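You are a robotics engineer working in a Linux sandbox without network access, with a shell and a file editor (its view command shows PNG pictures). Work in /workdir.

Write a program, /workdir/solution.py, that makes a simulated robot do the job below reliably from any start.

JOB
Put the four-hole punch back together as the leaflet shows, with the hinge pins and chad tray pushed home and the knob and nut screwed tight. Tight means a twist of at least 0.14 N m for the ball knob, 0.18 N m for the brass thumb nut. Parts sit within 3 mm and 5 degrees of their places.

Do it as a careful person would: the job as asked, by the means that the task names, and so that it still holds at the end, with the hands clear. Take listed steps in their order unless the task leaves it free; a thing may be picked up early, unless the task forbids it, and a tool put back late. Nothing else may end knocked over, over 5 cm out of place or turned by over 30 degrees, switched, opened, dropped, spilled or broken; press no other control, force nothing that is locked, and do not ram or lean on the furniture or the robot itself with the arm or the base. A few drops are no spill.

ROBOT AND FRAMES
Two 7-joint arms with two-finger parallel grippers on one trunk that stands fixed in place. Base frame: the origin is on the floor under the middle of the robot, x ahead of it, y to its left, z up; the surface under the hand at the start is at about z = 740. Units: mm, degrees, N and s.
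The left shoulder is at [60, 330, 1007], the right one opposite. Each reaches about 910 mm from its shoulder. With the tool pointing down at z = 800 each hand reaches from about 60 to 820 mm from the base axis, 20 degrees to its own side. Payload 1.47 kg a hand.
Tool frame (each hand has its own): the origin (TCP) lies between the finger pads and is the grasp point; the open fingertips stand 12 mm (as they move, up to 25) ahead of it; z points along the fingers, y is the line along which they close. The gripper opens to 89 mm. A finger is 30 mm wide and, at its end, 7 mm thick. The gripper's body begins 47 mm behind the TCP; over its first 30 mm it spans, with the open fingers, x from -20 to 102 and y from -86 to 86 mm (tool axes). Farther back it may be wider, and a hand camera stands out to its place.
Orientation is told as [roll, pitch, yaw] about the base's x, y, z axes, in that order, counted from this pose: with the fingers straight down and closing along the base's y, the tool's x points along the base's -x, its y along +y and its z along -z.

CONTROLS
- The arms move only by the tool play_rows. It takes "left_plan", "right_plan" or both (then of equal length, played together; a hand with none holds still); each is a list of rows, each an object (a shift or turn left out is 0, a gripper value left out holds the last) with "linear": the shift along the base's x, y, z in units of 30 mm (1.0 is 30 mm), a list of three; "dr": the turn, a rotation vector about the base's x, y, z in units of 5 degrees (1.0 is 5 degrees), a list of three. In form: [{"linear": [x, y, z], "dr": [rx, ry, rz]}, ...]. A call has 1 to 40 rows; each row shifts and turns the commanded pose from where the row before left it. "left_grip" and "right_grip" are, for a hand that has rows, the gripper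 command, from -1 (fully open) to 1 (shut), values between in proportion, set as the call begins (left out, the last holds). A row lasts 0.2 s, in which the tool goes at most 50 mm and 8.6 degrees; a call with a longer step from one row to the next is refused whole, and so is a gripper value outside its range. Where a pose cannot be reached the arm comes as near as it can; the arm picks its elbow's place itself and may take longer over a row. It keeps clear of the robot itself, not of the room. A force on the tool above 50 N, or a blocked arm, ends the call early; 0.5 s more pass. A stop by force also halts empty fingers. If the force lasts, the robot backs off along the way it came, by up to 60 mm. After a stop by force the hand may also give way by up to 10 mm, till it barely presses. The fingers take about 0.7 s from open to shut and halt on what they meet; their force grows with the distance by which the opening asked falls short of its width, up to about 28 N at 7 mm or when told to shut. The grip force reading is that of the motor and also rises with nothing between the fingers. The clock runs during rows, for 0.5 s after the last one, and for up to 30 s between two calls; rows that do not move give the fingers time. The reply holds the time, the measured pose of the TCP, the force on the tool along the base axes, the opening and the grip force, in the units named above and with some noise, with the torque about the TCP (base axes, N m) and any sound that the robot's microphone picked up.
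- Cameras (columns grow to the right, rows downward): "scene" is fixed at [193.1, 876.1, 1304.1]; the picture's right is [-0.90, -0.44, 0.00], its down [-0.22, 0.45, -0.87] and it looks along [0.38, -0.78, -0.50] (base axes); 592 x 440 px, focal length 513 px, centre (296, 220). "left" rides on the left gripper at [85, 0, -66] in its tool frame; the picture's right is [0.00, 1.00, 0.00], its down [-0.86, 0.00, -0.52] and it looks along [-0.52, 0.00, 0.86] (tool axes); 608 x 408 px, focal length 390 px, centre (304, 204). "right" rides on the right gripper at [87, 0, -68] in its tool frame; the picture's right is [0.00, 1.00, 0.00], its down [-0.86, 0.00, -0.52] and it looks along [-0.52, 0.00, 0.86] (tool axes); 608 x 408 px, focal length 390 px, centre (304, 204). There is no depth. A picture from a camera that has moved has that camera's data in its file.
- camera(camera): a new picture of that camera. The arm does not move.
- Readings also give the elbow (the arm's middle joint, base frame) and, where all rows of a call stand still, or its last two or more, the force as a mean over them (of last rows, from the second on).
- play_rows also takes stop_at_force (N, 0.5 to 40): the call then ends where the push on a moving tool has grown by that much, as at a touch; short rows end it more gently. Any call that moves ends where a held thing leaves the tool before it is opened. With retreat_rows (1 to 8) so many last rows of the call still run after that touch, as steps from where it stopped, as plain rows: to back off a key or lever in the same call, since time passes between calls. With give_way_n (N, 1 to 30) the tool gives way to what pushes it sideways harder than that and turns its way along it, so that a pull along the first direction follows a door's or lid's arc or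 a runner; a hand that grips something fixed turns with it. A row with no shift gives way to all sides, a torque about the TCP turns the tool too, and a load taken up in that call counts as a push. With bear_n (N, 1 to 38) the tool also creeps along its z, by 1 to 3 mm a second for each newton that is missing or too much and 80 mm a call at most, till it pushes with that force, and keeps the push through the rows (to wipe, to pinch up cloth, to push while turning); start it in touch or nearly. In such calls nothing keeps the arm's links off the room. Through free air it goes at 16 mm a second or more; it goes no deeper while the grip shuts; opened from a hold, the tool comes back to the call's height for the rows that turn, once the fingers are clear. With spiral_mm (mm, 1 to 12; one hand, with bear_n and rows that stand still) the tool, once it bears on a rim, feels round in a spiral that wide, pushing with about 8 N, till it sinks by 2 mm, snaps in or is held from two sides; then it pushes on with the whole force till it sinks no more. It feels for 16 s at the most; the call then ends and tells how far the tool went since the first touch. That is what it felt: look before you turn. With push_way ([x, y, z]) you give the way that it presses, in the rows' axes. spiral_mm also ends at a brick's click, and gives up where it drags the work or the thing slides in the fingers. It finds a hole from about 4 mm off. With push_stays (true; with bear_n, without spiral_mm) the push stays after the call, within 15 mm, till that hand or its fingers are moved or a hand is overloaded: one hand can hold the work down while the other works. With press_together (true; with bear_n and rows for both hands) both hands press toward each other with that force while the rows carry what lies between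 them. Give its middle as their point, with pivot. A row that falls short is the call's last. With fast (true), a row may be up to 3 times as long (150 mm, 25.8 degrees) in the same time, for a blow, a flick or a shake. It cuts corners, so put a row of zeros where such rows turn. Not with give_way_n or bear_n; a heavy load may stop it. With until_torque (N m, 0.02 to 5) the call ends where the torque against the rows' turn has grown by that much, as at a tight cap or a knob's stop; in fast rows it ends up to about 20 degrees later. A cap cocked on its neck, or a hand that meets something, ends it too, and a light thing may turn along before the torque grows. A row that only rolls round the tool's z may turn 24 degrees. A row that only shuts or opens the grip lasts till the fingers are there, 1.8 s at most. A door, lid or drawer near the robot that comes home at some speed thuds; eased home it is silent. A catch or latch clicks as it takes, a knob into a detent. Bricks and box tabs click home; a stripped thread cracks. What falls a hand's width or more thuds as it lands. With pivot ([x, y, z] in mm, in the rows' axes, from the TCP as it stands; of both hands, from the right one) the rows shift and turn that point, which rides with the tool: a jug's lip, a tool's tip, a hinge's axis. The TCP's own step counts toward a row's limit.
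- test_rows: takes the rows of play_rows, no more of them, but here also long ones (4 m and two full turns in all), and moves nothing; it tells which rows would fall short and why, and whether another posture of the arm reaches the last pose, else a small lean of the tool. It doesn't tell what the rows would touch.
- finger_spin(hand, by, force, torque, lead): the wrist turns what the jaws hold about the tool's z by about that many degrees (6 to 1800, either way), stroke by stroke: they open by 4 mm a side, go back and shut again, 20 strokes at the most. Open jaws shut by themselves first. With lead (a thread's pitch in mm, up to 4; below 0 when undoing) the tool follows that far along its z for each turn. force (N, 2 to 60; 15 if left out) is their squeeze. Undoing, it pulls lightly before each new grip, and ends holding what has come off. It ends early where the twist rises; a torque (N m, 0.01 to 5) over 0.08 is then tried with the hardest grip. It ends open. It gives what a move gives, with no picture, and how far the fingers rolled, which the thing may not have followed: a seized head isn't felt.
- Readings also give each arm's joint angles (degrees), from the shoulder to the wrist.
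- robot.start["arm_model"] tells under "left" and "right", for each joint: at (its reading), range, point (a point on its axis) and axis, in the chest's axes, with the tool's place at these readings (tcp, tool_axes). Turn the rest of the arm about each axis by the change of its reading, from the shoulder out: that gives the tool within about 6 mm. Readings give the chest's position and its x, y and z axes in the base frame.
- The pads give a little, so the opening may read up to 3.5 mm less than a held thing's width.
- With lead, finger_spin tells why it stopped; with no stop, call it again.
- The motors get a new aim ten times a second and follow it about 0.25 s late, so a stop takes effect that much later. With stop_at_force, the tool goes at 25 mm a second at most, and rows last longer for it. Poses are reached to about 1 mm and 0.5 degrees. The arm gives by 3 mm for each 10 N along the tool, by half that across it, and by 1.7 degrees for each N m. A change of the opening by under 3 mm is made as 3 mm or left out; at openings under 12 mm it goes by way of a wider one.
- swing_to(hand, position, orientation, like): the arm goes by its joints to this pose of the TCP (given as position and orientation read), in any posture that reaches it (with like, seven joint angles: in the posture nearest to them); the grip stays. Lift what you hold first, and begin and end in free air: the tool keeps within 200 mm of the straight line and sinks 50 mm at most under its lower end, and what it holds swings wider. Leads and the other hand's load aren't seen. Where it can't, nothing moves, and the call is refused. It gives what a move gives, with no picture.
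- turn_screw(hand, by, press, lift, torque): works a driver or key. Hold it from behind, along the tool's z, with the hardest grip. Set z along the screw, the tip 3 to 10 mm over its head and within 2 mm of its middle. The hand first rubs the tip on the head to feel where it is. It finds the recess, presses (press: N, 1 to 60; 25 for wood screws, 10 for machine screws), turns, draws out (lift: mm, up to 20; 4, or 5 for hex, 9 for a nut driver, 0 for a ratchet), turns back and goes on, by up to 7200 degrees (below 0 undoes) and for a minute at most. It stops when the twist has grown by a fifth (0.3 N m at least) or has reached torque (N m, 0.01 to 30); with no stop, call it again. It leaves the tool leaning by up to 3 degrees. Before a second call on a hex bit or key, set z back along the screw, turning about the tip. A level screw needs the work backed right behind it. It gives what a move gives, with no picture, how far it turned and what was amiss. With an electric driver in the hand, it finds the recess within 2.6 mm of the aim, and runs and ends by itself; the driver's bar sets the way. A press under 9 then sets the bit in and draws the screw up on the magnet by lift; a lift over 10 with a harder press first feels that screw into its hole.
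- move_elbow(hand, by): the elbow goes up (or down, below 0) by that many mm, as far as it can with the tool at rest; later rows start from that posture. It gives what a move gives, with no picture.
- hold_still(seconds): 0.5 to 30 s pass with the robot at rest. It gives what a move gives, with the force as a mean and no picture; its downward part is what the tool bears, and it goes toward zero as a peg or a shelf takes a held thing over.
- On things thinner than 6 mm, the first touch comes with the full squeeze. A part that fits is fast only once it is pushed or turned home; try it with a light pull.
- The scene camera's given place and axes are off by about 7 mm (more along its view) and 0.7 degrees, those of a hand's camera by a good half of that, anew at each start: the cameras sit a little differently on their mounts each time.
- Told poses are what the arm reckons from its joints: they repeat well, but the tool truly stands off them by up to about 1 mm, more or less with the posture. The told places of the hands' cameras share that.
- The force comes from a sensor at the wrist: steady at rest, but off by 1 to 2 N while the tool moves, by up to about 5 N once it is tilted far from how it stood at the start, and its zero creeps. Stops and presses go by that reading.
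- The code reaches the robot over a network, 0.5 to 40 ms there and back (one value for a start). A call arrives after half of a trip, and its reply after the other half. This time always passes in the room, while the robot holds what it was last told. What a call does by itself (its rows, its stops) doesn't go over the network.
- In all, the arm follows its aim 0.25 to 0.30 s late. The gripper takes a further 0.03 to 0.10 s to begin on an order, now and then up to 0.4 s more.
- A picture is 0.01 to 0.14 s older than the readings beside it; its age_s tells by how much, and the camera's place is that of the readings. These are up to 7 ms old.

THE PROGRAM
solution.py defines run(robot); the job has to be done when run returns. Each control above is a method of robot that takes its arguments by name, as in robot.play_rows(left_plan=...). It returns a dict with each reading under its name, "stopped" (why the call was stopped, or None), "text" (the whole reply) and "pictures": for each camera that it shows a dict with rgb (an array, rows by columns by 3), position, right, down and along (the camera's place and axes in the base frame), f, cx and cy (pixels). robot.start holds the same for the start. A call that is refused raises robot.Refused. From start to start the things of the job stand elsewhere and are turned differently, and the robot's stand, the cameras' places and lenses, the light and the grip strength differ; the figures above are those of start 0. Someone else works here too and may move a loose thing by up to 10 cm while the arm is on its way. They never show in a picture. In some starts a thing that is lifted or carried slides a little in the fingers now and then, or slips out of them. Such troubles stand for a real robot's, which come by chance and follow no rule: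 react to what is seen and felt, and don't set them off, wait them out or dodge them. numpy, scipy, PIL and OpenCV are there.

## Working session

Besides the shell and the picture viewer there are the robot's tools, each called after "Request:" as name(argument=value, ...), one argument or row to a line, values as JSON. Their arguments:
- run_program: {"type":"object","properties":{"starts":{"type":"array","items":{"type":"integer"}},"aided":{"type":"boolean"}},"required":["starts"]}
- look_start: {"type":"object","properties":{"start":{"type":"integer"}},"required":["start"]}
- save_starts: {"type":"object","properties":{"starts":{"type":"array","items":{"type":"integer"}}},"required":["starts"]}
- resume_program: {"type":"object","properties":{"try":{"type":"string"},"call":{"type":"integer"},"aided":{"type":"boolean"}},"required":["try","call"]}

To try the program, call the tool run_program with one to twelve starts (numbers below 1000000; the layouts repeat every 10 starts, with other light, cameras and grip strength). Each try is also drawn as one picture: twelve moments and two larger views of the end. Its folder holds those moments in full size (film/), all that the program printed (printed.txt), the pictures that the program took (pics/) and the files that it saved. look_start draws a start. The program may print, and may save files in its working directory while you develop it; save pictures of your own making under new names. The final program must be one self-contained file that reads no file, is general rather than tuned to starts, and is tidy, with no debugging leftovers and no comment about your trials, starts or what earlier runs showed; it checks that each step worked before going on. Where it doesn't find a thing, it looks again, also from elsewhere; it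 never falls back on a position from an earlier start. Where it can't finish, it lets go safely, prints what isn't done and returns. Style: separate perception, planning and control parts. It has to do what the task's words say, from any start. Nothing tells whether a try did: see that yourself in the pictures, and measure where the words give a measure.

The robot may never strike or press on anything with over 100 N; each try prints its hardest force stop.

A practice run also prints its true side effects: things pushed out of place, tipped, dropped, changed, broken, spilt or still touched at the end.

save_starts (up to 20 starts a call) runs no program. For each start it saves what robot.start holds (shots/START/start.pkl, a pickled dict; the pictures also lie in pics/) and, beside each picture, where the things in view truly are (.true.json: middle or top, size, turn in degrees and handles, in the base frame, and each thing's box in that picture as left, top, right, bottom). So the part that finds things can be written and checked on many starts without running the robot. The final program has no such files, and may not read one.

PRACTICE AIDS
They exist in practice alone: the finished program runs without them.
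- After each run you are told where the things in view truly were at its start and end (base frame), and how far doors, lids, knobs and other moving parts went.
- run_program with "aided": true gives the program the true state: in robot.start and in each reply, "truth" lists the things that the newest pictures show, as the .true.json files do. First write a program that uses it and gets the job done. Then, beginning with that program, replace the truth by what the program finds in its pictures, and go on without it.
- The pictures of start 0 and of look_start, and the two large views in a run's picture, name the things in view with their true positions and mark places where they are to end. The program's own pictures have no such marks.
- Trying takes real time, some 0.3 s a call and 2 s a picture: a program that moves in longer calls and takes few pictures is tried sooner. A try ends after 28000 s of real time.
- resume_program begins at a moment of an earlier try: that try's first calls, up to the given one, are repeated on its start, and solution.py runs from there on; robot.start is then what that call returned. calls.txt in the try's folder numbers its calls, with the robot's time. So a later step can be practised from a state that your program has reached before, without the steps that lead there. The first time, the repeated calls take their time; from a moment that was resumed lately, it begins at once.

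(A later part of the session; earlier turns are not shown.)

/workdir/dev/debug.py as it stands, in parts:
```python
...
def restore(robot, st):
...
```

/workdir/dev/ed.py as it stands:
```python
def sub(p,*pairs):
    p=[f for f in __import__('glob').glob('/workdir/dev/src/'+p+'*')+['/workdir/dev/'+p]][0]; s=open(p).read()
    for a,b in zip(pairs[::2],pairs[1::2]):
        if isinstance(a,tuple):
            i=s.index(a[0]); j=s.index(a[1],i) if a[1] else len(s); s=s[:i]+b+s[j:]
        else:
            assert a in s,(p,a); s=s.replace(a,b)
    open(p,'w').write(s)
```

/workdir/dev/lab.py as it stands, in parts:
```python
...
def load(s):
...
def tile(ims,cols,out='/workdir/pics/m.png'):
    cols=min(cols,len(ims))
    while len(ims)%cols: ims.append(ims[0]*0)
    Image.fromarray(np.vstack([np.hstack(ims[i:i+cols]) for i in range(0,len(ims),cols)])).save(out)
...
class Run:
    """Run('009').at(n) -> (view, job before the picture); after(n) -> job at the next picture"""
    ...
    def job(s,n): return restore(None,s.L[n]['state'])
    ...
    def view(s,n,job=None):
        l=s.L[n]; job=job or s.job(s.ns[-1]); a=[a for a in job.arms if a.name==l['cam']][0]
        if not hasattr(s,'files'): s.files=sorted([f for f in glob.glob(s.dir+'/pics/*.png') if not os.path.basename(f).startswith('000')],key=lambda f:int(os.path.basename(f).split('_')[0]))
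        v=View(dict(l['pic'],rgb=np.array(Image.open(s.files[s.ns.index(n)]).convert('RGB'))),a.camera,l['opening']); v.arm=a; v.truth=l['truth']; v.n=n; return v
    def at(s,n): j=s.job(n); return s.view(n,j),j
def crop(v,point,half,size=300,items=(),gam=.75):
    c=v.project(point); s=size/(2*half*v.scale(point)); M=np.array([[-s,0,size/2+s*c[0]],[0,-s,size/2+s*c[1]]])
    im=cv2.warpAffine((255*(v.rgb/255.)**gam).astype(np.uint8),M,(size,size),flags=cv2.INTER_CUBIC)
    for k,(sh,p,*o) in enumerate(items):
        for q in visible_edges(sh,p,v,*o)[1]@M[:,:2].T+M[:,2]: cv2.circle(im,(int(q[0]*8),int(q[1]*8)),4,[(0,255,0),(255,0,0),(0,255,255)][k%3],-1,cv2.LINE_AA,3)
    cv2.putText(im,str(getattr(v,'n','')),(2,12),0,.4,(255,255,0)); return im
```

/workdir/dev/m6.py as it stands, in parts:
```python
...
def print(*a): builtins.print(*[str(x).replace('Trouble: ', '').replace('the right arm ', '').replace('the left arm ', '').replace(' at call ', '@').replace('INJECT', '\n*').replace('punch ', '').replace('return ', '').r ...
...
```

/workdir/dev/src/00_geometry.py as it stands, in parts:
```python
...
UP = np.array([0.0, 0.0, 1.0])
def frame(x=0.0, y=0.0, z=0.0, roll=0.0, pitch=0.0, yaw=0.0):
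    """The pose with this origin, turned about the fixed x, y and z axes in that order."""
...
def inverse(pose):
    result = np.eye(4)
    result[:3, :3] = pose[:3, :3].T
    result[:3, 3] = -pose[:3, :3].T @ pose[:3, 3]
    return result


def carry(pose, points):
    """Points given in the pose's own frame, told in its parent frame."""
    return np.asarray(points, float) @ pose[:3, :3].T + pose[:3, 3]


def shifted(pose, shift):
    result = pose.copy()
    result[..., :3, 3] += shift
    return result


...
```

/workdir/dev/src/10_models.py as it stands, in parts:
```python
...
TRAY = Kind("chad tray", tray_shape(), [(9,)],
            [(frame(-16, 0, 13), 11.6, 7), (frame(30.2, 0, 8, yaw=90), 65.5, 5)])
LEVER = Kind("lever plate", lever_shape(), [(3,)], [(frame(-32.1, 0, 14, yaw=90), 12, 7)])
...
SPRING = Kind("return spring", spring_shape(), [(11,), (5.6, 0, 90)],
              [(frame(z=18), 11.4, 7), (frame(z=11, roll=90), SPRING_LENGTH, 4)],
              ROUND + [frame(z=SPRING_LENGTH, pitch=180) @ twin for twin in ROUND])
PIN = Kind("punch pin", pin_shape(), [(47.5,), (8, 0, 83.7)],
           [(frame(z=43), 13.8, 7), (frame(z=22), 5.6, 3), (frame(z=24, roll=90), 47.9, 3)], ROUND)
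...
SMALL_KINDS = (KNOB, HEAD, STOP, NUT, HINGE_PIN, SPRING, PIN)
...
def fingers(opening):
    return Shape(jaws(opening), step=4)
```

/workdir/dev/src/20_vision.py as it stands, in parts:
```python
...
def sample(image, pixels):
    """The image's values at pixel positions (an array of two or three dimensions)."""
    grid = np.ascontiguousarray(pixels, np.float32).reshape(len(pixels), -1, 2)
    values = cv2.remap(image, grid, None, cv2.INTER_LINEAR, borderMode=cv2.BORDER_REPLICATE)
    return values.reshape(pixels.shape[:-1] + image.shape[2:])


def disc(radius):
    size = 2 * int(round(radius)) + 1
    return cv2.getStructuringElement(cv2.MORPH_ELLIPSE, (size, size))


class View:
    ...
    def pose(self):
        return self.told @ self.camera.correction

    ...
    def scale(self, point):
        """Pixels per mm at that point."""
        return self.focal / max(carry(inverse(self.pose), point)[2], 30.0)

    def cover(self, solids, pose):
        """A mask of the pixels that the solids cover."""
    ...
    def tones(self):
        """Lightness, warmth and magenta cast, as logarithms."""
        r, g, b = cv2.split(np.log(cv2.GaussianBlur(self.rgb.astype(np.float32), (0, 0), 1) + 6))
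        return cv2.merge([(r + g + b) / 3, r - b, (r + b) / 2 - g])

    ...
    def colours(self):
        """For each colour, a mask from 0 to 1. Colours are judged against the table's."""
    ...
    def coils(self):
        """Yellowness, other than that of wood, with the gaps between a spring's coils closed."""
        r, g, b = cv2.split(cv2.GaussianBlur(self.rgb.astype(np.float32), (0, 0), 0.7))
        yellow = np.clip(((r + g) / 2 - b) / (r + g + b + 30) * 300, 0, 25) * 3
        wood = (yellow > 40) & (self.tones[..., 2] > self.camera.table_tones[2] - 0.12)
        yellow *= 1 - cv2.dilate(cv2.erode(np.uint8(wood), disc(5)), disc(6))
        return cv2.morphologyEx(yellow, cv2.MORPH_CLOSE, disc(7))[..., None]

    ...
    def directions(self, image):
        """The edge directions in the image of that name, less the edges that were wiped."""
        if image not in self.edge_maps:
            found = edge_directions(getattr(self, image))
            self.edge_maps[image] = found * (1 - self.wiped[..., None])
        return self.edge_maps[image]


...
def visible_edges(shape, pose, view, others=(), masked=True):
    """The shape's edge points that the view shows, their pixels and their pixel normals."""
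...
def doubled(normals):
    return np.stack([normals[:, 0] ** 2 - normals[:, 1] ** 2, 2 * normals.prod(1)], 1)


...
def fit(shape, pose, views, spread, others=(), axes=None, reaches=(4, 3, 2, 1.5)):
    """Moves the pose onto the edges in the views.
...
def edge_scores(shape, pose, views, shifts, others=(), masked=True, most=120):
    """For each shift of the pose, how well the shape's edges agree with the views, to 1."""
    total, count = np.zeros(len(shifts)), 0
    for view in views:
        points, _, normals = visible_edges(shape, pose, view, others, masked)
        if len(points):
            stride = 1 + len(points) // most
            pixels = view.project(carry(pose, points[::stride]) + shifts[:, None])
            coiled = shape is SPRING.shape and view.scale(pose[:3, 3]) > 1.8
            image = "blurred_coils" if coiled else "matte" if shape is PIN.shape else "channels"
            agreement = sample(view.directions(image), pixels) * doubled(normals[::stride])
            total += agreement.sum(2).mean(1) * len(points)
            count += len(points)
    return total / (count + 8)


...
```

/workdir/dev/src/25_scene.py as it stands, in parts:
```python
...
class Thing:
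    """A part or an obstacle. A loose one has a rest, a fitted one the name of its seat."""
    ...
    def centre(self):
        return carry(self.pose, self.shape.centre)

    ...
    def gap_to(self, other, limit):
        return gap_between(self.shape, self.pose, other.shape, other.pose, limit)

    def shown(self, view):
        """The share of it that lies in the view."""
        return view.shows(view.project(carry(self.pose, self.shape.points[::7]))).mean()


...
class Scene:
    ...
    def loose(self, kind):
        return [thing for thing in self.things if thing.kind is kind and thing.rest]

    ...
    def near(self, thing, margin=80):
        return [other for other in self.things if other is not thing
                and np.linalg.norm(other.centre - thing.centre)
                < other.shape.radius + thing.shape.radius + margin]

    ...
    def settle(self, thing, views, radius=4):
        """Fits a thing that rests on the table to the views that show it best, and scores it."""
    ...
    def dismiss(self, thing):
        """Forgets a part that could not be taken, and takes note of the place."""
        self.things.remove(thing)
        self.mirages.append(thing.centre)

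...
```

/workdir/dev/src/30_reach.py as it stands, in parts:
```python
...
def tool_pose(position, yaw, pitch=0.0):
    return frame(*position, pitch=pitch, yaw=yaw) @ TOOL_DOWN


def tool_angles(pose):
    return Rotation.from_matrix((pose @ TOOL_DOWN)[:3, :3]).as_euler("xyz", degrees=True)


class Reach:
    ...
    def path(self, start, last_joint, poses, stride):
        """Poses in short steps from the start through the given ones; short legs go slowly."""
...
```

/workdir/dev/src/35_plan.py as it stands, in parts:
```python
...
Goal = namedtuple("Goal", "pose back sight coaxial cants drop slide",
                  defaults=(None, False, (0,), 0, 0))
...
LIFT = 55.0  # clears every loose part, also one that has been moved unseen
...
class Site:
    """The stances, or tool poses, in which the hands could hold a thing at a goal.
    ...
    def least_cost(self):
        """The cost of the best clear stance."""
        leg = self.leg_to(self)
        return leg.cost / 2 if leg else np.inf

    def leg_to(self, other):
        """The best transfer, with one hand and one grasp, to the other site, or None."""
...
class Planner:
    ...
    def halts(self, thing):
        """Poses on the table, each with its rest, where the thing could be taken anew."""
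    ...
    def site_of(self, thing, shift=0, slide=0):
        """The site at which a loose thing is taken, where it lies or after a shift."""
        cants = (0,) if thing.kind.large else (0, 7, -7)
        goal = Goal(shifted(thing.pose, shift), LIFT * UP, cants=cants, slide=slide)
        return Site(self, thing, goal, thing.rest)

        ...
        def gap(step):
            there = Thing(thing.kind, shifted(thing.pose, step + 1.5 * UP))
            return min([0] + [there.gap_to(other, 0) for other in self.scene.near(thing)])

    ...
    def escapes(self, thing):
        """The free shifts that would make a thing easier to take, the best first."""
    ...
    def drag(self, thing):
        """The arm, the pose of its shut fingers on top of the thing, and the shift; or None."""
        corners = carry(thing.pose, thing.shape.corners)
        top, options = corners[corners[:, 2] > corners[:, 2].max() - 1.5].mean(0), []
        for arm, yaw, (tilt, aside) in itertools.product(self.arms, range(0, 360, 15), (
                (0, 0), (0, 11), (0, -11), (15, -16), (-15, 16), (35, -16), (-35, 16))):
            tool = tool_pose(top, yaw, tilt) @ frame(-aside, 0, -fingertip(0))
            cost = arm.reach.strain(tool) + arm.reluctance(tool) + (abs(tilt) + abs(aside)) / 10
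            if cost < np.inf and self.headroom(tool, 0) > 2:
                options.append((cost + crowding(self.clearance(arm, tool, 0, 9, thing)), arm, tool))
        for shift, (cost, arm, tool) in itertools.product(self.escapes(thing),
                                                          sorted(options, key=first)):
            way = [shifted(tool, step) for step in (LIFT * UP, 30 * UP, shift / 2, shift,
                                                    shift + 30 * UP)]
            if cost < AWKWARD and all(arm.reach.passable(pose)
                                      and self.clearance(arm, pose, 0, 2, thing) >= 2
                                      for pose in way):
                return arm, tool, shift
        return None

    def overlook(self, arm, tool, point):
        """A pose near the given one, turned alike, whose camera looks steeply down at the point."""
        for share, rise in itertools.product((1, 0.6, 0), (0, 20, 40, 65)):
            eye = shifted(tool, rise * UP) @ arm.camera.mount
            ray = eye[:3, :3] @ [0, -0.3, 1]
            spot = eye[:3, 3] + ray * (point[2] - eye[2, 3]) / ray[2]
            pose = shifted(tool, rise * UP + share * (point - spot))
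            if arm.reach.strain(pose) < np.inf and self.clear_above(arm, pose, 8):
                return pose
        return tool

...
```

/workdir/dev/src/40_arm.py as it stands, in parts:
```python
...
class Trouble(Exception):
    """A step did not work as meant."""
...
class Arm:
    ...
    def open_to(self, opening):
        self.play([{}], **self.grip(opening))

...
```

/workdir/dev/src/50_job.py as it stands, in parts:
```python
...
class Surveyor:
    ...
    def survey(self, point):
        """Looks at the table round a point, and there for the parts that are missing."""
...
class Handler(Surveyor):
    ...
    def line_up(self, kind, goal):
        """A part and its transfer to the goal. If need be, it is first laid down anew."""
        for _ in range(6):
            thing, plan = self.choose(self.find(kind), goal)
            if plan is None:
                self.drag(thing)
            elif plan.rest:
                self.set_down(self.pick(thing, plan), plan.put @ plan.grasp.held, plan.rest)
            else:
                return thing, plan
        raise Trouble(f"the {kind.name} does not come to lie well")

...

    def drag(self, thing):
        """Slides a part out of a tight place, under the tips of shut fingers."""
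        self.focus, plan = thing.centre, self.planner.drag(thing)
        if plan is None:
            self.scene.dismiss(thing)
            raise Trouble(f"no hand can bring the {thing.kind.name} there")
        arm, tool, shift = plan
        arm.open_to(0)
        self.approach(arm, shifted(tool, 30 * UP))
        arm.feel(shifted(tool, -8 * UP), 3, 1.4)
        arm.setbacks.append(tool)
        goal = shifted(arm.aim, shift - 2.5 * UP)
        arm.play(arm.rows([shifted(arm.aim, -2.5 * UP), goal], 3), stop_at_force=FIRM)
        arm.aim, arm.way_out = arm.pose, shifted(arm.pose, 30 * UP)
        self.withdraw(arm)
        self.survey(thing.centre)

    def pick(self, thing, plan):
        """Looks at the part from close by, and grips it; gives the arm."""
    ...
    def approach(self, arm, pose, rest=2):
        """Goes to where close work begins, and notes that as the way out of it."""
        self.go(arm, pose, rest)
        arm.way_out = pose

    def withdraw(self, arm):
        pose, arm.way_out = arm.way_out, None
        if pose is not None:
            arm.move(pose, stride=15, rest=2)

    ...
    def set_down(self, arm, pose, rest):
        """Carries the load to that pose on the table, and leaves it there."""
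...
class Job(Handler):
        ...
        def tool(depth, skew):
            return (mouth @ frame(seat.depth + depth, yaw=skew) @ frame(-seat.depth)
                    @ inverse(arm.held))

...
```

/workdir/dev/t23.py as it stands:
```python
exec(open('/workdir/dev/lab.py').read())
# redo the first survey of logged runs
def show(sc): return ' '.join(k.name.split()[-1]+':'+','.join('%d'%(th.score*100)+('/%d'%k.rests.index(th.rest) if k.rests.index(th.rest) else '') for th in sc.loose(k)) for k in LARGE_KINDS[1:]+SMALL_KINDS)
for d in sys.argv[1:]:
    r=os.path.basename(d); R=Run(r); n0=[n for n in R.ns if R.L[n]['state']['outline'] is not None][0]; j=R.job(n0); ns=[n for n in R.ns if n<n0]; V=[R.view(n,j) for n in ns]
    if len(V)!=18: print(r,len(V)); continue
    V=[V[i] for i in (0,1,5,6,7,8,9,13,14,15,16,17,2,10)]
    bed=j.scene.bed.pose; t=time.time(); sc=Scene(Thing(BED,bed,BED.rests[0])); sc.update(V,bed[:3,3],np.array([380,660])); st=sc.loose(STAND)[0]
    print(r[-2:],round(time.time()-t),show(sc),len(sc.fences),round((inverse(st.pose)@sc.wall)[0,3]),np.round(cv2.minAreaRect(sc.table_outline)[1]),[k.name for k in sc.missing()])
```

View /workdir/pics/m.png

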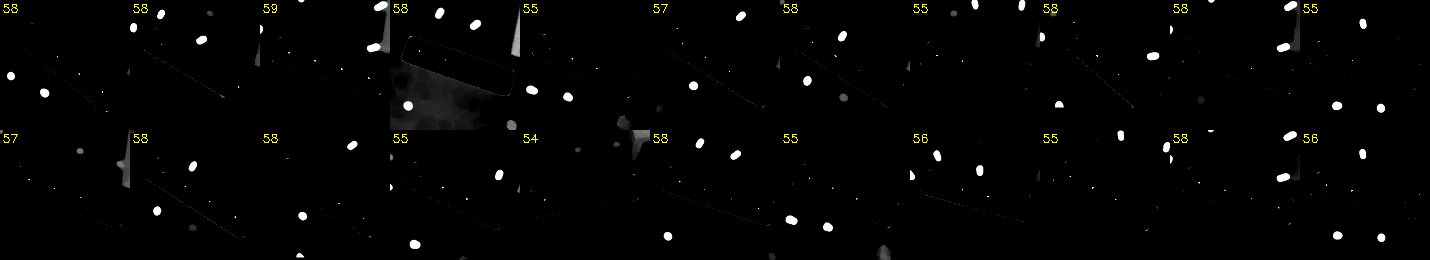

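```bash
cd /workdir/dev; cat > t54.py <<'E'
exec(open("lab.py").read())
import re
def both(pose,v,others):
    _,px,n=visible_edges(SPRING.shape,pose,v,others)
    return [round(float((sample(v.directions(im),px)*doubled(n)).sum()/(len(px)+8)),2) for im in ('channels','blurred_coils')] if len(px) else [0,0]
for r,n,p in (('037_start131',492,(589,284,785)),('037_start131',495,(589,284,785)),('037_start131',498,(589,284,785)),('037_start137',512,(581,76,782)),('037_start137',515,(581,76,782)),('037_start137',529,(581,76,782)),('036_start130',570,(547.5,134.5,771)),('037_start131',525,(589,284,785))):
    v,j=Run(r).at(n); th=Thing(SPRING,frame(*p)@frame(z=-11.5),SPRING.rests[0]); j.scene.settle(th,[v],2); print(n,round(v.scale(th.centre),1),th.centre,both(th.pose,v,()))
S=[];D=[]
for d in sorted(glob.glob('/workdir/runs/03[45]_*')):
    R=Run(os.path.basename(d)); tr=open(d+'/trace.txt').read()
    for n in R.ns:
        st=R.L[n]['state']
        if any(a['load'] and a['load'][0]==SPRING.name for a in st['arms']):
            v,j=R.at(n); r,g,b=cv2.split(cv2.GaussianBlur(v.rgb.astype(np.float32),(0,0),.7)); old=cv2.morphologyEx(np.clip(((r+g)/2-b)/(r+g+b+30)*300,0,25)*3,cv2.MORPH_CLOSE,disc(7))
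            m=cv2.dilate(v.cover(SPRING.shape.solids,v.tool@v.arm.held),disc(4))>0; D.append(np.mean(np.abs(old-v.coils[...,0])[m]>20))
    j=R.job(R.ns[19]); 
    for n in R.ns[2:40:3]:
        v=R.view(n,j)
        for th in j.scene.loose(SPRING):
            if th.shown(v)>.95: S.append([v.scale(th.centre),*both(fit(SPRING.shape,th.pose,[v],(2,2,0,0,0,0)),v,j.scene.near(th))])
    for n in map(int,re.findall(r'\[(\d+)\] confirms return spring.*True',tr)):
        v,j=R.at(n); th=min(j.scene.loose(SPRING),key=lambda t:np.linalg.norm(t.centre-j.focus)); j.scene.settle(th,[v]); S.append([v.scale(th.centre),*both(th.pose,v,j.scene.near(th))])
print(np.sort(D)[-8:],len(D)); S=np.array(S)
for a,b in ((0,.9),(.9,1.1),(1.1,1.4),(1.4,1.8),(1.8,9)):
    k=(S[:,0]>a)&(S[:,0]<=b); k.any() and print(a,b,k.sum(),np.percentile(S[k,1],[10,50]),np.percentile(S[k,2],[10,50]))
E
python t54.py
```

```text
492 1.2 [591.2  283.92 784.5 ] [0.32, 0.48]
495 1.0 [591.98 283.99 784.5 ] [0.25, 0.49]
498 1.3 [590.17 283.75 784.5 ] [0.43, 0.68]
512 1.2 [582.84  76.7  781.5 ] [0.31, 0.5]
515 1.6 [580.08  75.56 781.5 ] [0.35, 0.21]
529 2.0 [584.15  79.13 781.5 ] [0.34, 0.55]
570 1.6 [548.32 134.83 770.5 ] [0.41, 0.26]
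525 2.2 [590.05 282.75 784.5 ] [0.37, 0.67]
[0.06 0.06 0.06 0.08 0.09 0.1  0.1  0.12] 80
0 0.9 5 [0.18 0.51] [0.18 0.58]
0.9 1.1 55 [0.55 0.61] [0.64 0.69]
1.1 1.4 14 [0.51 0.61] [0.47 0.7 ]
1.4 1.8 8 [0.36 0.55] [0.4  0.67]
1.8 9 42 [0.59 0.63] [0.61 0.71]
```

```bash
cd /workdir/dev; cat > t55.py <<'E'
exec(open("lab.py").read())
A=[]
def old(v):
    r,g,b=cv2.split(cv2.GaussianBlur(v.rgb.astype(np.float32),(0,0),.7)); return cv2.morphologyEx(np.clip(((r+g)/2-b)/(r+g+b+30)*300,0,25)*3,cv2.MORPH_CLOSE,disc(7))
for d in sorted(glob.glob('/workdir/runs/03[45]_*')):
    R=Run(os.path.basename(d))
    for n in R.ns:
        st=R.L[n]['state']
        if any(a['load'] and a['load'][0]==SPRING.name for a in st['arms']):
            v,j=R.at(n); m=cv2.dilate(v.cover(SPRING.shape.solids,v.tool@v.arm.held),disc(4))>0; A.append((np.mean(np.abs(old(v)-v.coils[...,0])[m]>20),v,carry(v.tool@v.arm.held,(0,0,11))))
A=sorted(A,key=first)[-5:]; print([a[0].round(2) for a in A])
for r,n,p in (('037_start137',509,(581,76,782)),('037_start137',515,(581,76,782)),('037_start131',492,(589,284,785))): A.append((0,Run(r).at(n)[0],np.array(p,float)))
rows=[[],[],[]]
for _,v,p in A:
    F=old(v),v.coils[...,0]; rows[0].append(crop(v,p,25,130))
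    for k,f in enumerate(F): v.rgb=np.uint8(np.dstack([f]*3)*3.4); rows[k+1].append(crop(v,p,25,130))
tile(sum(rows,[]),8)
E
python t55.py
```

```text
[np.float64(0.08), np.float64(0.09), np.float64(0.1), np.float64(0.1), np.float64(0.12)]
```

View /workdir/pics/m.png

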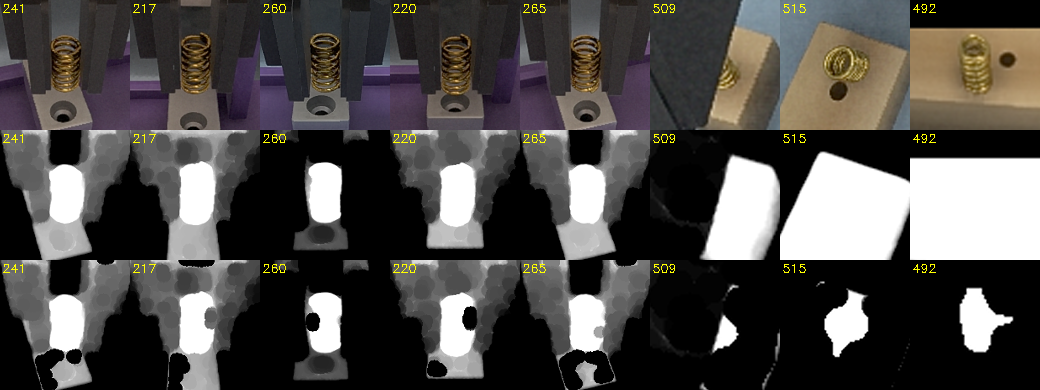

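```bash
cd /workdir/dev; cat > /tmp/e.py <<'E'
from ed import sub
sub('20',
('''        wood = (yellow > 40)''','''        return cv2.morphologyEx(yellow, cv2.MORPH_CLOSE, disc(7))'''),
'''        green = np.clip((self.camera.table_tones[2] - self.tones[..., 2] - 0.09) / 0.08, 0, 1)
        wood = cv2.erode(np.uint8(self.colours["yellow"] - green > 0.9), disc(10))
        yellow *= np.float32(np.where(cv2.dilate(wood, np.ones((99, 99))), green, 1))
''')
E
PYTHONPATH=. python /tmp/e.py; python t54.py
```

```text
492 1.2 [590.06 284.17 784.5 ] [0.33, 0.48]
495 1.0 [585.43 282.17 784.5 ] [0.37, 0.4]
498 1.3 [589.85 283.28 784.5 ] [0.45, 0.69]
512 1.2 [578.49  74.7  781.5 ] [0.39, 0.5]
515 1.5 [580.56  75.33 781.5 ] [0.4, 0.51]
529 2.0 [583.49  78.46 781.5 ] [0.35, 0.6]
570 1.6 [548.32 134.83 770.5 ] [0.41, 0.26]
525 2.2 [589.75 283.59 784.5 ] [0.4, 0.68]
[0. 0. 0. 0. 0. 0. 0. 0.] 80
0 0.9 5 [0.09 0.39] [0.1 0.3]
0.9 1.1 55 [0.35 0.56] [0.3  0.59]
1.1 1.4 14 [0.37 0.61] [0.19 0.7 ]
1.4 1.8 8 [0.2  0.55] [0.18 0.58]
1.8 9 42 [0.59 0.63] [0.61 0.71]
```

```bash
cd /workdir/dev; cat > /tmp/e.py <<'E'
from ed import sub
sub('20',
('''        wood = cv2.erode(np''','''        return cv2.morphologyEx(yellow, cv2.MORPH_CLOSE, disc(7))'''),
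'''        wood = cv2.erode(np.uint8(self.colours["yellow"] - green > 0.9), disc(10)) > 0
        patches = cv2.connectedComponents(cv2.dilate(np.uint8(self.colours["yellow"]), disc(2)))[1]
        yellow *= np.where(np.isin(patches, np.unique(patches[wood])), green, 1)
''',
'''            coiled = shape is SPRING.shape and view.scale(pose[:3, 3]) > 1.8
            image = "blurred_coils" if coiled else "matte" if shape is PIN.shape else "channels"
''','''            image = {SPRING.shape: "blurred_coils", PIN.shape: "matte"}.get(shape, "channels")
''')
E
PYTHONPATH=. python /tmp/e.py; (python t54.py > /tmp/a.txt; python t50.py 037_start131:488-560:1 037_start137:479-560:1 036_start130:540-580:1 036_start133:590-600 037_start135:615-650:2 >> /tmp/a.txt) & python t23.py ../runs/035* ../runs/037* > /tmp/b.txt; wait; cut -c1-150 /tmp/a.txt; cut -d' ' -f1,10- /tmp/b.txt
```

```text
492 1.2 [590.06 284.18 784.5 ] [0.33, 0.48]
495 1.0 [585.43 282.17 784.5 ] [0.37, 0.4]
498 1.3 [589.85 283.28 784.5 ] [0.45, 0.69]
512 1.2 [578.48  74.7  781.5 ] [0.39, 0.5]
515 1.5 [580.56  75.33 781.5 ] [0.4, 0.51]
529 2.0 [583.49  78.46 781.5 ] [0.35, 0.6]
570 1.6 [548.31 134.83 770.5 ] [0.41, 0.26]
525 2.2 [589.75 283.58 784.5 ] [0.4, 0.67]
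[0. 0. 0. 0. 0. 0. 0. 0.] 80
0 0.9 5 [0.09 0.51] [0.1  0.58]
0.9 1.1 55 [0.55 0.61] [0.64 0.69]
1.1 1.4 14 [0.51 0.61] [0.47 0.7 ]
1.4 1.8 8 [0.2  0.55] [0.19 0.67]
1.8 9 42 [0.59 0.63] [0.61 0.71]
037 131 498 lying spring F 0.06,[506,101,753.0 -> FOUND 0.19 [590 284 784] r0 [] 2s
037 131 510 lying spring F -0.12,[654,71,753.0 -> - -0.35 [657   9 753] r1 [] 1s
037 131 521 lying spring F -0.14,[635,-166,753.0 -> - -0.35 [374  45 759] r0 [] 1s
037 137 506 lying spring F -0.13,[639,-11,750.0 -> - -0.35 [656 -28 750] r1 [] 0s
037 137 515 lying spring F -0.04,[581,75,781.0 -> hunch 0.11 [581  75 781] r0 [] 1s
036 130 547 lying spring F -0.05,[470,289,751.0 -> - -0.11 [545 146 756] r0 [[547, 138, 779]] 2s
036 130 559 lying spring F -0,[506,-34,756.0 -> - -0.04 [551 149 751] r1 [[552, 151, 761]] 1s
036 130 570 lean spring F -0,[548,135,771.0 -> - -0.04 [548 131 788] r0  21s
036 130 579 lying spring F -0.03,[549,136,756.0 -> - -0.08 [545 147 756] r0 [[548, 136, 779]] 2s
036 133 597 lying spring F -0.06,[469,39,756.0 -> FOUND 0.44 [502 147 782] r0 [[503, 146, 785]] 2s
037 135 620 lying spring F -0.1,[384,462,736.0 -> - -0.35 [516 251 768] r0 [[518, 254, 789]] 3s
037 135 629 lean spring F 0.05,[520,254,789.0 -> FOUND 0.31 [520 253 790] r1  21s
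037 135 638 lying spring F -0.08,[609,288,736.0 -> - -0.35 [327 -49 742] r0 [[521, 272, 771]] 1s
037 135 647 lean spring T 0.23,[520,253,791.0 -> FOUND 0.33 [520 253 790] r1  22s
20 nut:77 pin:46,51 spring:70,52,76,74 pin:50,31,62,59 5 207 [1364.  601.] []
25 nut:79 pin:45,51 spring:71,74,66,70 pin:52,52,59,56 1 207 [ 600. 1313.] []
26 nut:80 pin:56,47 spring:74,79,74,75 pin:51,64,61,60 1 207 [ 601. 1317.] []
27 nut:79 pin:51,54 spring:69,75,73,72 pin:64,58,61,67 1 207 [1235.  601.] []
28 nut:78 pin:51,48 spring:74,74,76,78 pin:57,61,57,34/1 4 207 [ 671. 1377.] []
29 nut:79 pin:50,56 spring:72,77,75,78 pin:46,64,59,64 1 207 [1283.  600.] []
31 nut:76 pin:52,55 spring:67,78,73,70 pin:61,62,65,59 1 207 [1257.  600.] []
32 nut:76 pin:49,50 spring:70,75,73,75 pin:68,45,65,63 4 207 [ 639. 1330.] []
34 nut:78 pin:56,45 spring:71,73,77,72 pin:46,59,64,36 5 207 [1390.  694.] []
35 nut:79 pin:49,53 spring:74,68,73,71 pin:62,64,65,65 2 207 [ 601. 1263.] []
37 nut:78 pin:49,51 spring:70,74,74,71 pin:60,53,61,66 1 207 [1239.  601.] []
38 nut:77 pin:51,48 spring:74,72,75,79 pin:62,65,60,36/1 1 207 [ 600. 1323.] []
```

```bash
cd /workdir/dev; cat > /tmp/e.py <<'E'
from ed import sub
sub('35',
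('''        corners = carry(thing.pose, thing.shape.corners)
        top, options''','''            tool = tool_pose(top, yaw, tilt)'''),
'''        solids = [carry(thing.pose, solid.corners) for solid in thing.shape.solids]
        tops, options = [each[each[:, 2] > each[:, 2].max() - 4].mean(0) for each in solids], []
        tops = [top for top in tops
                if thing.shape.gap(carry(inverse(thing.pose), [top + 8 * UP]), 4) >= 4]
        for arm, top, yaw, (tilt, aside) in itertools.product(self.arms, tops, range(0, 360, 15), (
                (0, 0), (0, 11), (0, -11), (15, -16), (-15, 16), (35, -16), (-35, 16))):
''',
'''    def overlook(self''','''    def eviction(self, thing):
        """A small loose part close by the thing, and its transfer to a free spot; or None."""
        for other in sorted(self.scene.near(thing), key=lambda other: thing.gap_to(other, 20)):
            if other.rest and other.kind in SMALL_KINDS and thing.gap_to(other, 20) < 20:
                take = self.site_of(other)
                for pose, rest in self.halts(other):
                    leg = take.leg_to(Site(self, other, Goal(pose, LIFT * UP), rest))
                    if leg:
                        return other, leg
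        return None

    def overlook(self''')
sub('50',
'''                self.drag(thing)
            elif plan.rest:
                self.set_down(self.pick(thing, plan), plan.put @ plan.grasp.held, plan.rest)
''','''                self.make_room(thing)
            elif plan.rest:
                self.lay_anew(thing, plan)
''',
('''    def drag(self, thing):''','''        arm.open_to(0)
        self.approach(arm, shifted(tool, 30 * UP))'''),
'''    def lay_anew(self, thing, plan):
        self.set_down(self.pick(thing, plan), plan.put @ plan.grasp.held, plan.rest)

    def make_room(self, thing):
        """Gets a part out of a tight place, or else takes its neighbour away."""
        self.focus = thing.centre
        for plan_for, carry_out in ((self.planner.drag, self.drag),
                                    (self.planner.eviction, self.lay_anew)):
            plan = plan_for(thing)
            if plan:
                carry_out(*plan)
                return self.survey(thing.centre)
        self.scene.dismiss(thing)
        raise Trouble(f"no hand can bring the {thing.kind.name} there")

    def drag(self, arm, tool, shift):
        """Slides a part along under the tips of shut fingers."""
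''',
'''        self.withdraw(arm)
        self.survey(thing.centre)
''','''        self.withdraw(arm)
''')
E
PYTHONPATH=. python /tmp/e.py; cat > t56.py <<'E'
exec(open("lab.py").read())
R=Run('037_start138'); j=restore(None,pickle.load(open(R.dir+'/states.pkl','rb'))['punch pin 3']); sc=j.scene
th=min(sc.loose(PIN),key=lambda t:abs(t.centre[0]-479)); print(th.centre,th.score)
for a in j.arms: a.link=type('L',(),dict(readings={a.name+'_width':30,a.name+'_joint angles':[0]*7}))
t=time.time(); r=j.planner.drag(th); print(r and (r[0].name,r[1][:3,3],tool_angles(r[1]),r[2]),time.time()-t, len(j.planner.escapes(th)), j.planner.site_of(th).least_cost())
t=time.time(); r=j.planner.eviction(th); print(r and (r[0].kind.name,r[1].cost,r[1].pick[:3,3],r[1].put[:3,3]),time.time()-t)
for k in SMALL_KINDS+(LEVER,TRAY):
    for rest in k.rests:
        thing=Thing(k,rest.pose,rest); solids = [carry(thing.pose, solid.corners) for solid in thing.shape.solids]
        tops=[each[each[:, 2] > each[:, 2].max() - 4].mean(0) for each in solids]
        print(k.name[-5:],[t.round(1).tolist() for t in tops if thing.shape.gap(carry(inverse(thing.pose), [t + 8 * UP]), 4) >= 4],np.vstack(solids)[:,2].max().round(1))
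E
python t56.py
```

```text
[479.36 -89.97 752.74] 0.3934051863687756
None 6.506659030914307 16 inf
('ball knob', np.float64(0.3541150820686244), array([497.25, -75.94, 787.99]), array([400.  , -60.  , 787.99])) 0.48079848289489746
 knob [[-0.0, -0.0, 39.0]] 40.6
 knob [[-0.0, 0.0, 40.6]] 40.6
 knob [[5.7, 0.0, 33.4]] 35.6
 head [[-0.0, 0.0, 26.0]] 26.0
 head [[-0.0, 0.0, 23.0], [10.4, 0.0, 24.5]] 26.0
 head [[-0.0, 0.0, 23.6], [10.4, 13.0, 23.6]] 23.6
 head [[-0.0, 0.0, 23.6], [10.4, -13.0, 23.6]] 23.6
 head [[-0.0, 0.0, 50.5]] 50.5
 head [[0.0, 0.0, 50.5], [13.0, 0.0, 50.5]] 50.5
 stop [[0.0, 0.0, 13.8]] 13.8
 stop [[0.0, 0.0, 23.6]] 23.6
 stop [[-0.0, 0.0, 35.6]] 35.6
b nut [[-0.0, 0.0, 14.9]] 14.9
b nut [[-0.0, -0.0, 11.9], [-0.0, 0.0, 13.4]] 14.9
b nut [[1.5, 0.0, 23.3]] 24.4
e pin [[0.0, 0.0, 15.8], [26.0, -0.0, 8.8]] 15.8
e pin [[0.0, -0.0, 43.0]] 44.0
pring [[-0.0, -0.0, 22.0]] 22.0
pring [[0.0, 0.0, 9.7]] 11.1
h pin [[-0.0, 0.0, 47.5]] 47.9
h pin [[19.5, 0.0, 12.9]] 14.6
plate [[37.6, 0.0, 4.4], [-29.6, 0.0, 4.4], [25.7, 0.0, 19.6], [-50.2, -0.0, 21.0], [57.8, 133.2, 22.6], [57.8, -133.2, 22.6]] 22.6
 tray [[11.6, 0.0, 13.2], [-21.1, 0.0, 17.2], [-32.8, 0.0, 21.0]] 21.0
```

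```bash
cd /workdir/dev; ls; wc -l src/*; diff /tmp/src_bak10/35_plan.py src/35_plan.py
```

```text
base0.py
bias.py
build.py
cal0.pkl
cal0.py
cal1.pkl
collect.py
debug.py
dims.py
dims1.py
ed.py
ff.py
h.py
lab.py
lying.pkl
m1.py
m2.py
m3.py
m4.py
m5.py
m6.py
mont.py
rect.py
scene60.pkl
scene61.pkl
scene62.pkl
scene63.pkl
scene64.pkl
scene65.pkl
scene66.pkl
scene67.pkl
scene68.pkl
scene69.pkl
slips.py
src
st.py
sw.py
t1.py
t10.py
t11.py
t12.py
t13.py
t14.py
t15.py
t16.py
t17.py
t18.py
t19.py
t2.py
t20.py
t21.py
t22.py
t23.py
t24.py
t25.py
t26.py
t27.py
t28.py
t29.py
t3.py
t30.py
t31.py
t32.py
t33.py
t34.py
t35.py
t36.py
t37.py
t38.py
t39.py
t4.py
t40.py
t41.py
t42.py
t43.py
t44.py
t45.py
t46.py
t47.py
t48.py
t49.py
t5.py
t50.py
t51.py
t52.py
t53.py
t54.py
t55.py
t56.py
t6.py
t7.py
t8.py
t9.py
tr.sh
ts.sh
tt.sh
v.py
w.py
   204 src/00_geometry.py
   266 src/10_models.py
   341 src/20_vision.py
   574 src/25_scene.py
    90 src/30_reach.py
   416 src/35_plan.py
   201 src/40_arm.py
   539 src/50_job.py
    13 src/60_run.py
  2644 total
24c24
< LANE = -110.0  # the line in front of the bed along which parts are carried
---
> LANE = (-170, -330), (-110, 330)  # the strip in front of the bed along which parts are carried
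313,315c313,317
<         corners = carry(thing.pose, thing.shape.corners)
<         top, options = corners[corners[:, 2] > corners[:, 2].max() - 1.5].mean(0), []
<         for arm, yaw, (tilt, aside) in itertools.product(self.arms, range(0, 360, 15), (
---
>         solids = [carry(thing.pose, solid.corners) for solid in thing.shape.solids]
>         tops, options = [each[each[:, 2] > each[:, 2].max() - 4].mean(0) for each in solids], []
>         tops = [top for top in tops
>                 if thing.shape.gap(carry(inverse(thing.pose), [top + 8 * UP]), 4) >= 4]
>         for arm, top, yaw, (tilt, aside) in itertools.product(self.arms, tops, range(0, 360, 15), (
330a333,343
>     def eviction(self, thing):
>         """A small loose part close by the thing, and its transfer to a free spot; or None."""
>         for other in sorted(self.scene.near(thing), key=lambda other: thing.gap_to(other, 20)):
>             if other.rest and other.kind in SMALL_KINDS and thing.gap_to(other, 20) < 20:
>                 take = self.site_of(other)
>                 for pose, rest in self.halts(other):
>                     leg = take.leg_to(Site(self, other, Goal(pose, LIFT * UP), rest))
>                     if leg:
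>                         return other, leg
>         return None
> 
368,369c381,382
<             detours.insert(0, (-150, [-beyond((inverse(bed) @ end)[0, 3], LANE) * bed[:3, 0]
<                                       for end in ends]))
---
>             places = carry(inverse(bed), [end[:3, 3] for end in ends])[:, :2]
>             detours.insert(0, (-150, (np.clip(places, *LANE) - places) @ bed[:3, :2].T))
```

```bash
cd /workdir; cat dev/build.py; cat dev/m1.py; cat dev/ed.py
```

```text
"""build.py final | build.py MAIN.py [RUN LABEL]"""
import sys,glob,pickle,base64
src=''.join(open(f).read() for f in sorted(glob.glob('/workdir/dev/src/*.py')))
if sys.argv[1]!='final':
    st=None
    if len(sys.argv)>2:
        st=pickle.load(open(glob.glob(f'/workdir/runs/{sys.argv[2]}*')[0]+'/states.pkl','rb'))[sys.argv[3]]; print('resume at call',st['n']); st=base64.b64encode(pickle.dumps(st)).decode()
    src+=open('/workdir/dev/debug.py').read()+f'STATE={st!r}\nLABEL={sys.argv[-1]!r}\n'+open(sys.argv[1]).read()
open('/workdir/solution.py','w').write(src.rstrip('\n')+'\n'); compile(src,'s','exec')
def main(job):
    try:
        if not STATE: job.persist(job.explore)
        elif LABEL.startswith('recover'): job.recover()
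        job.assemble()
    finally:
        job.stand_down(); print('left', [s.name for s in job.left_to_do()][:1])
    mark('end')
def sub(p,*pairs):
    p=[f for f in __import__('glob').glob('/workdir/dev/src/'+p+'*')+['/workdir/dev/'+p]][0]; s=open(p).read()
    for a,b in zip(pairs[::2],pairs[1::2]):
        if isinstance(a,tuple):
            i=s.index(a[0]); j=s.index(a[1],i) if a[1] else len(s); s=s[:i]+b+s[j:]
        else:
            assert a in s,(p,a); s=s.replace(a,b)
    open(p,'w').write(s)
```

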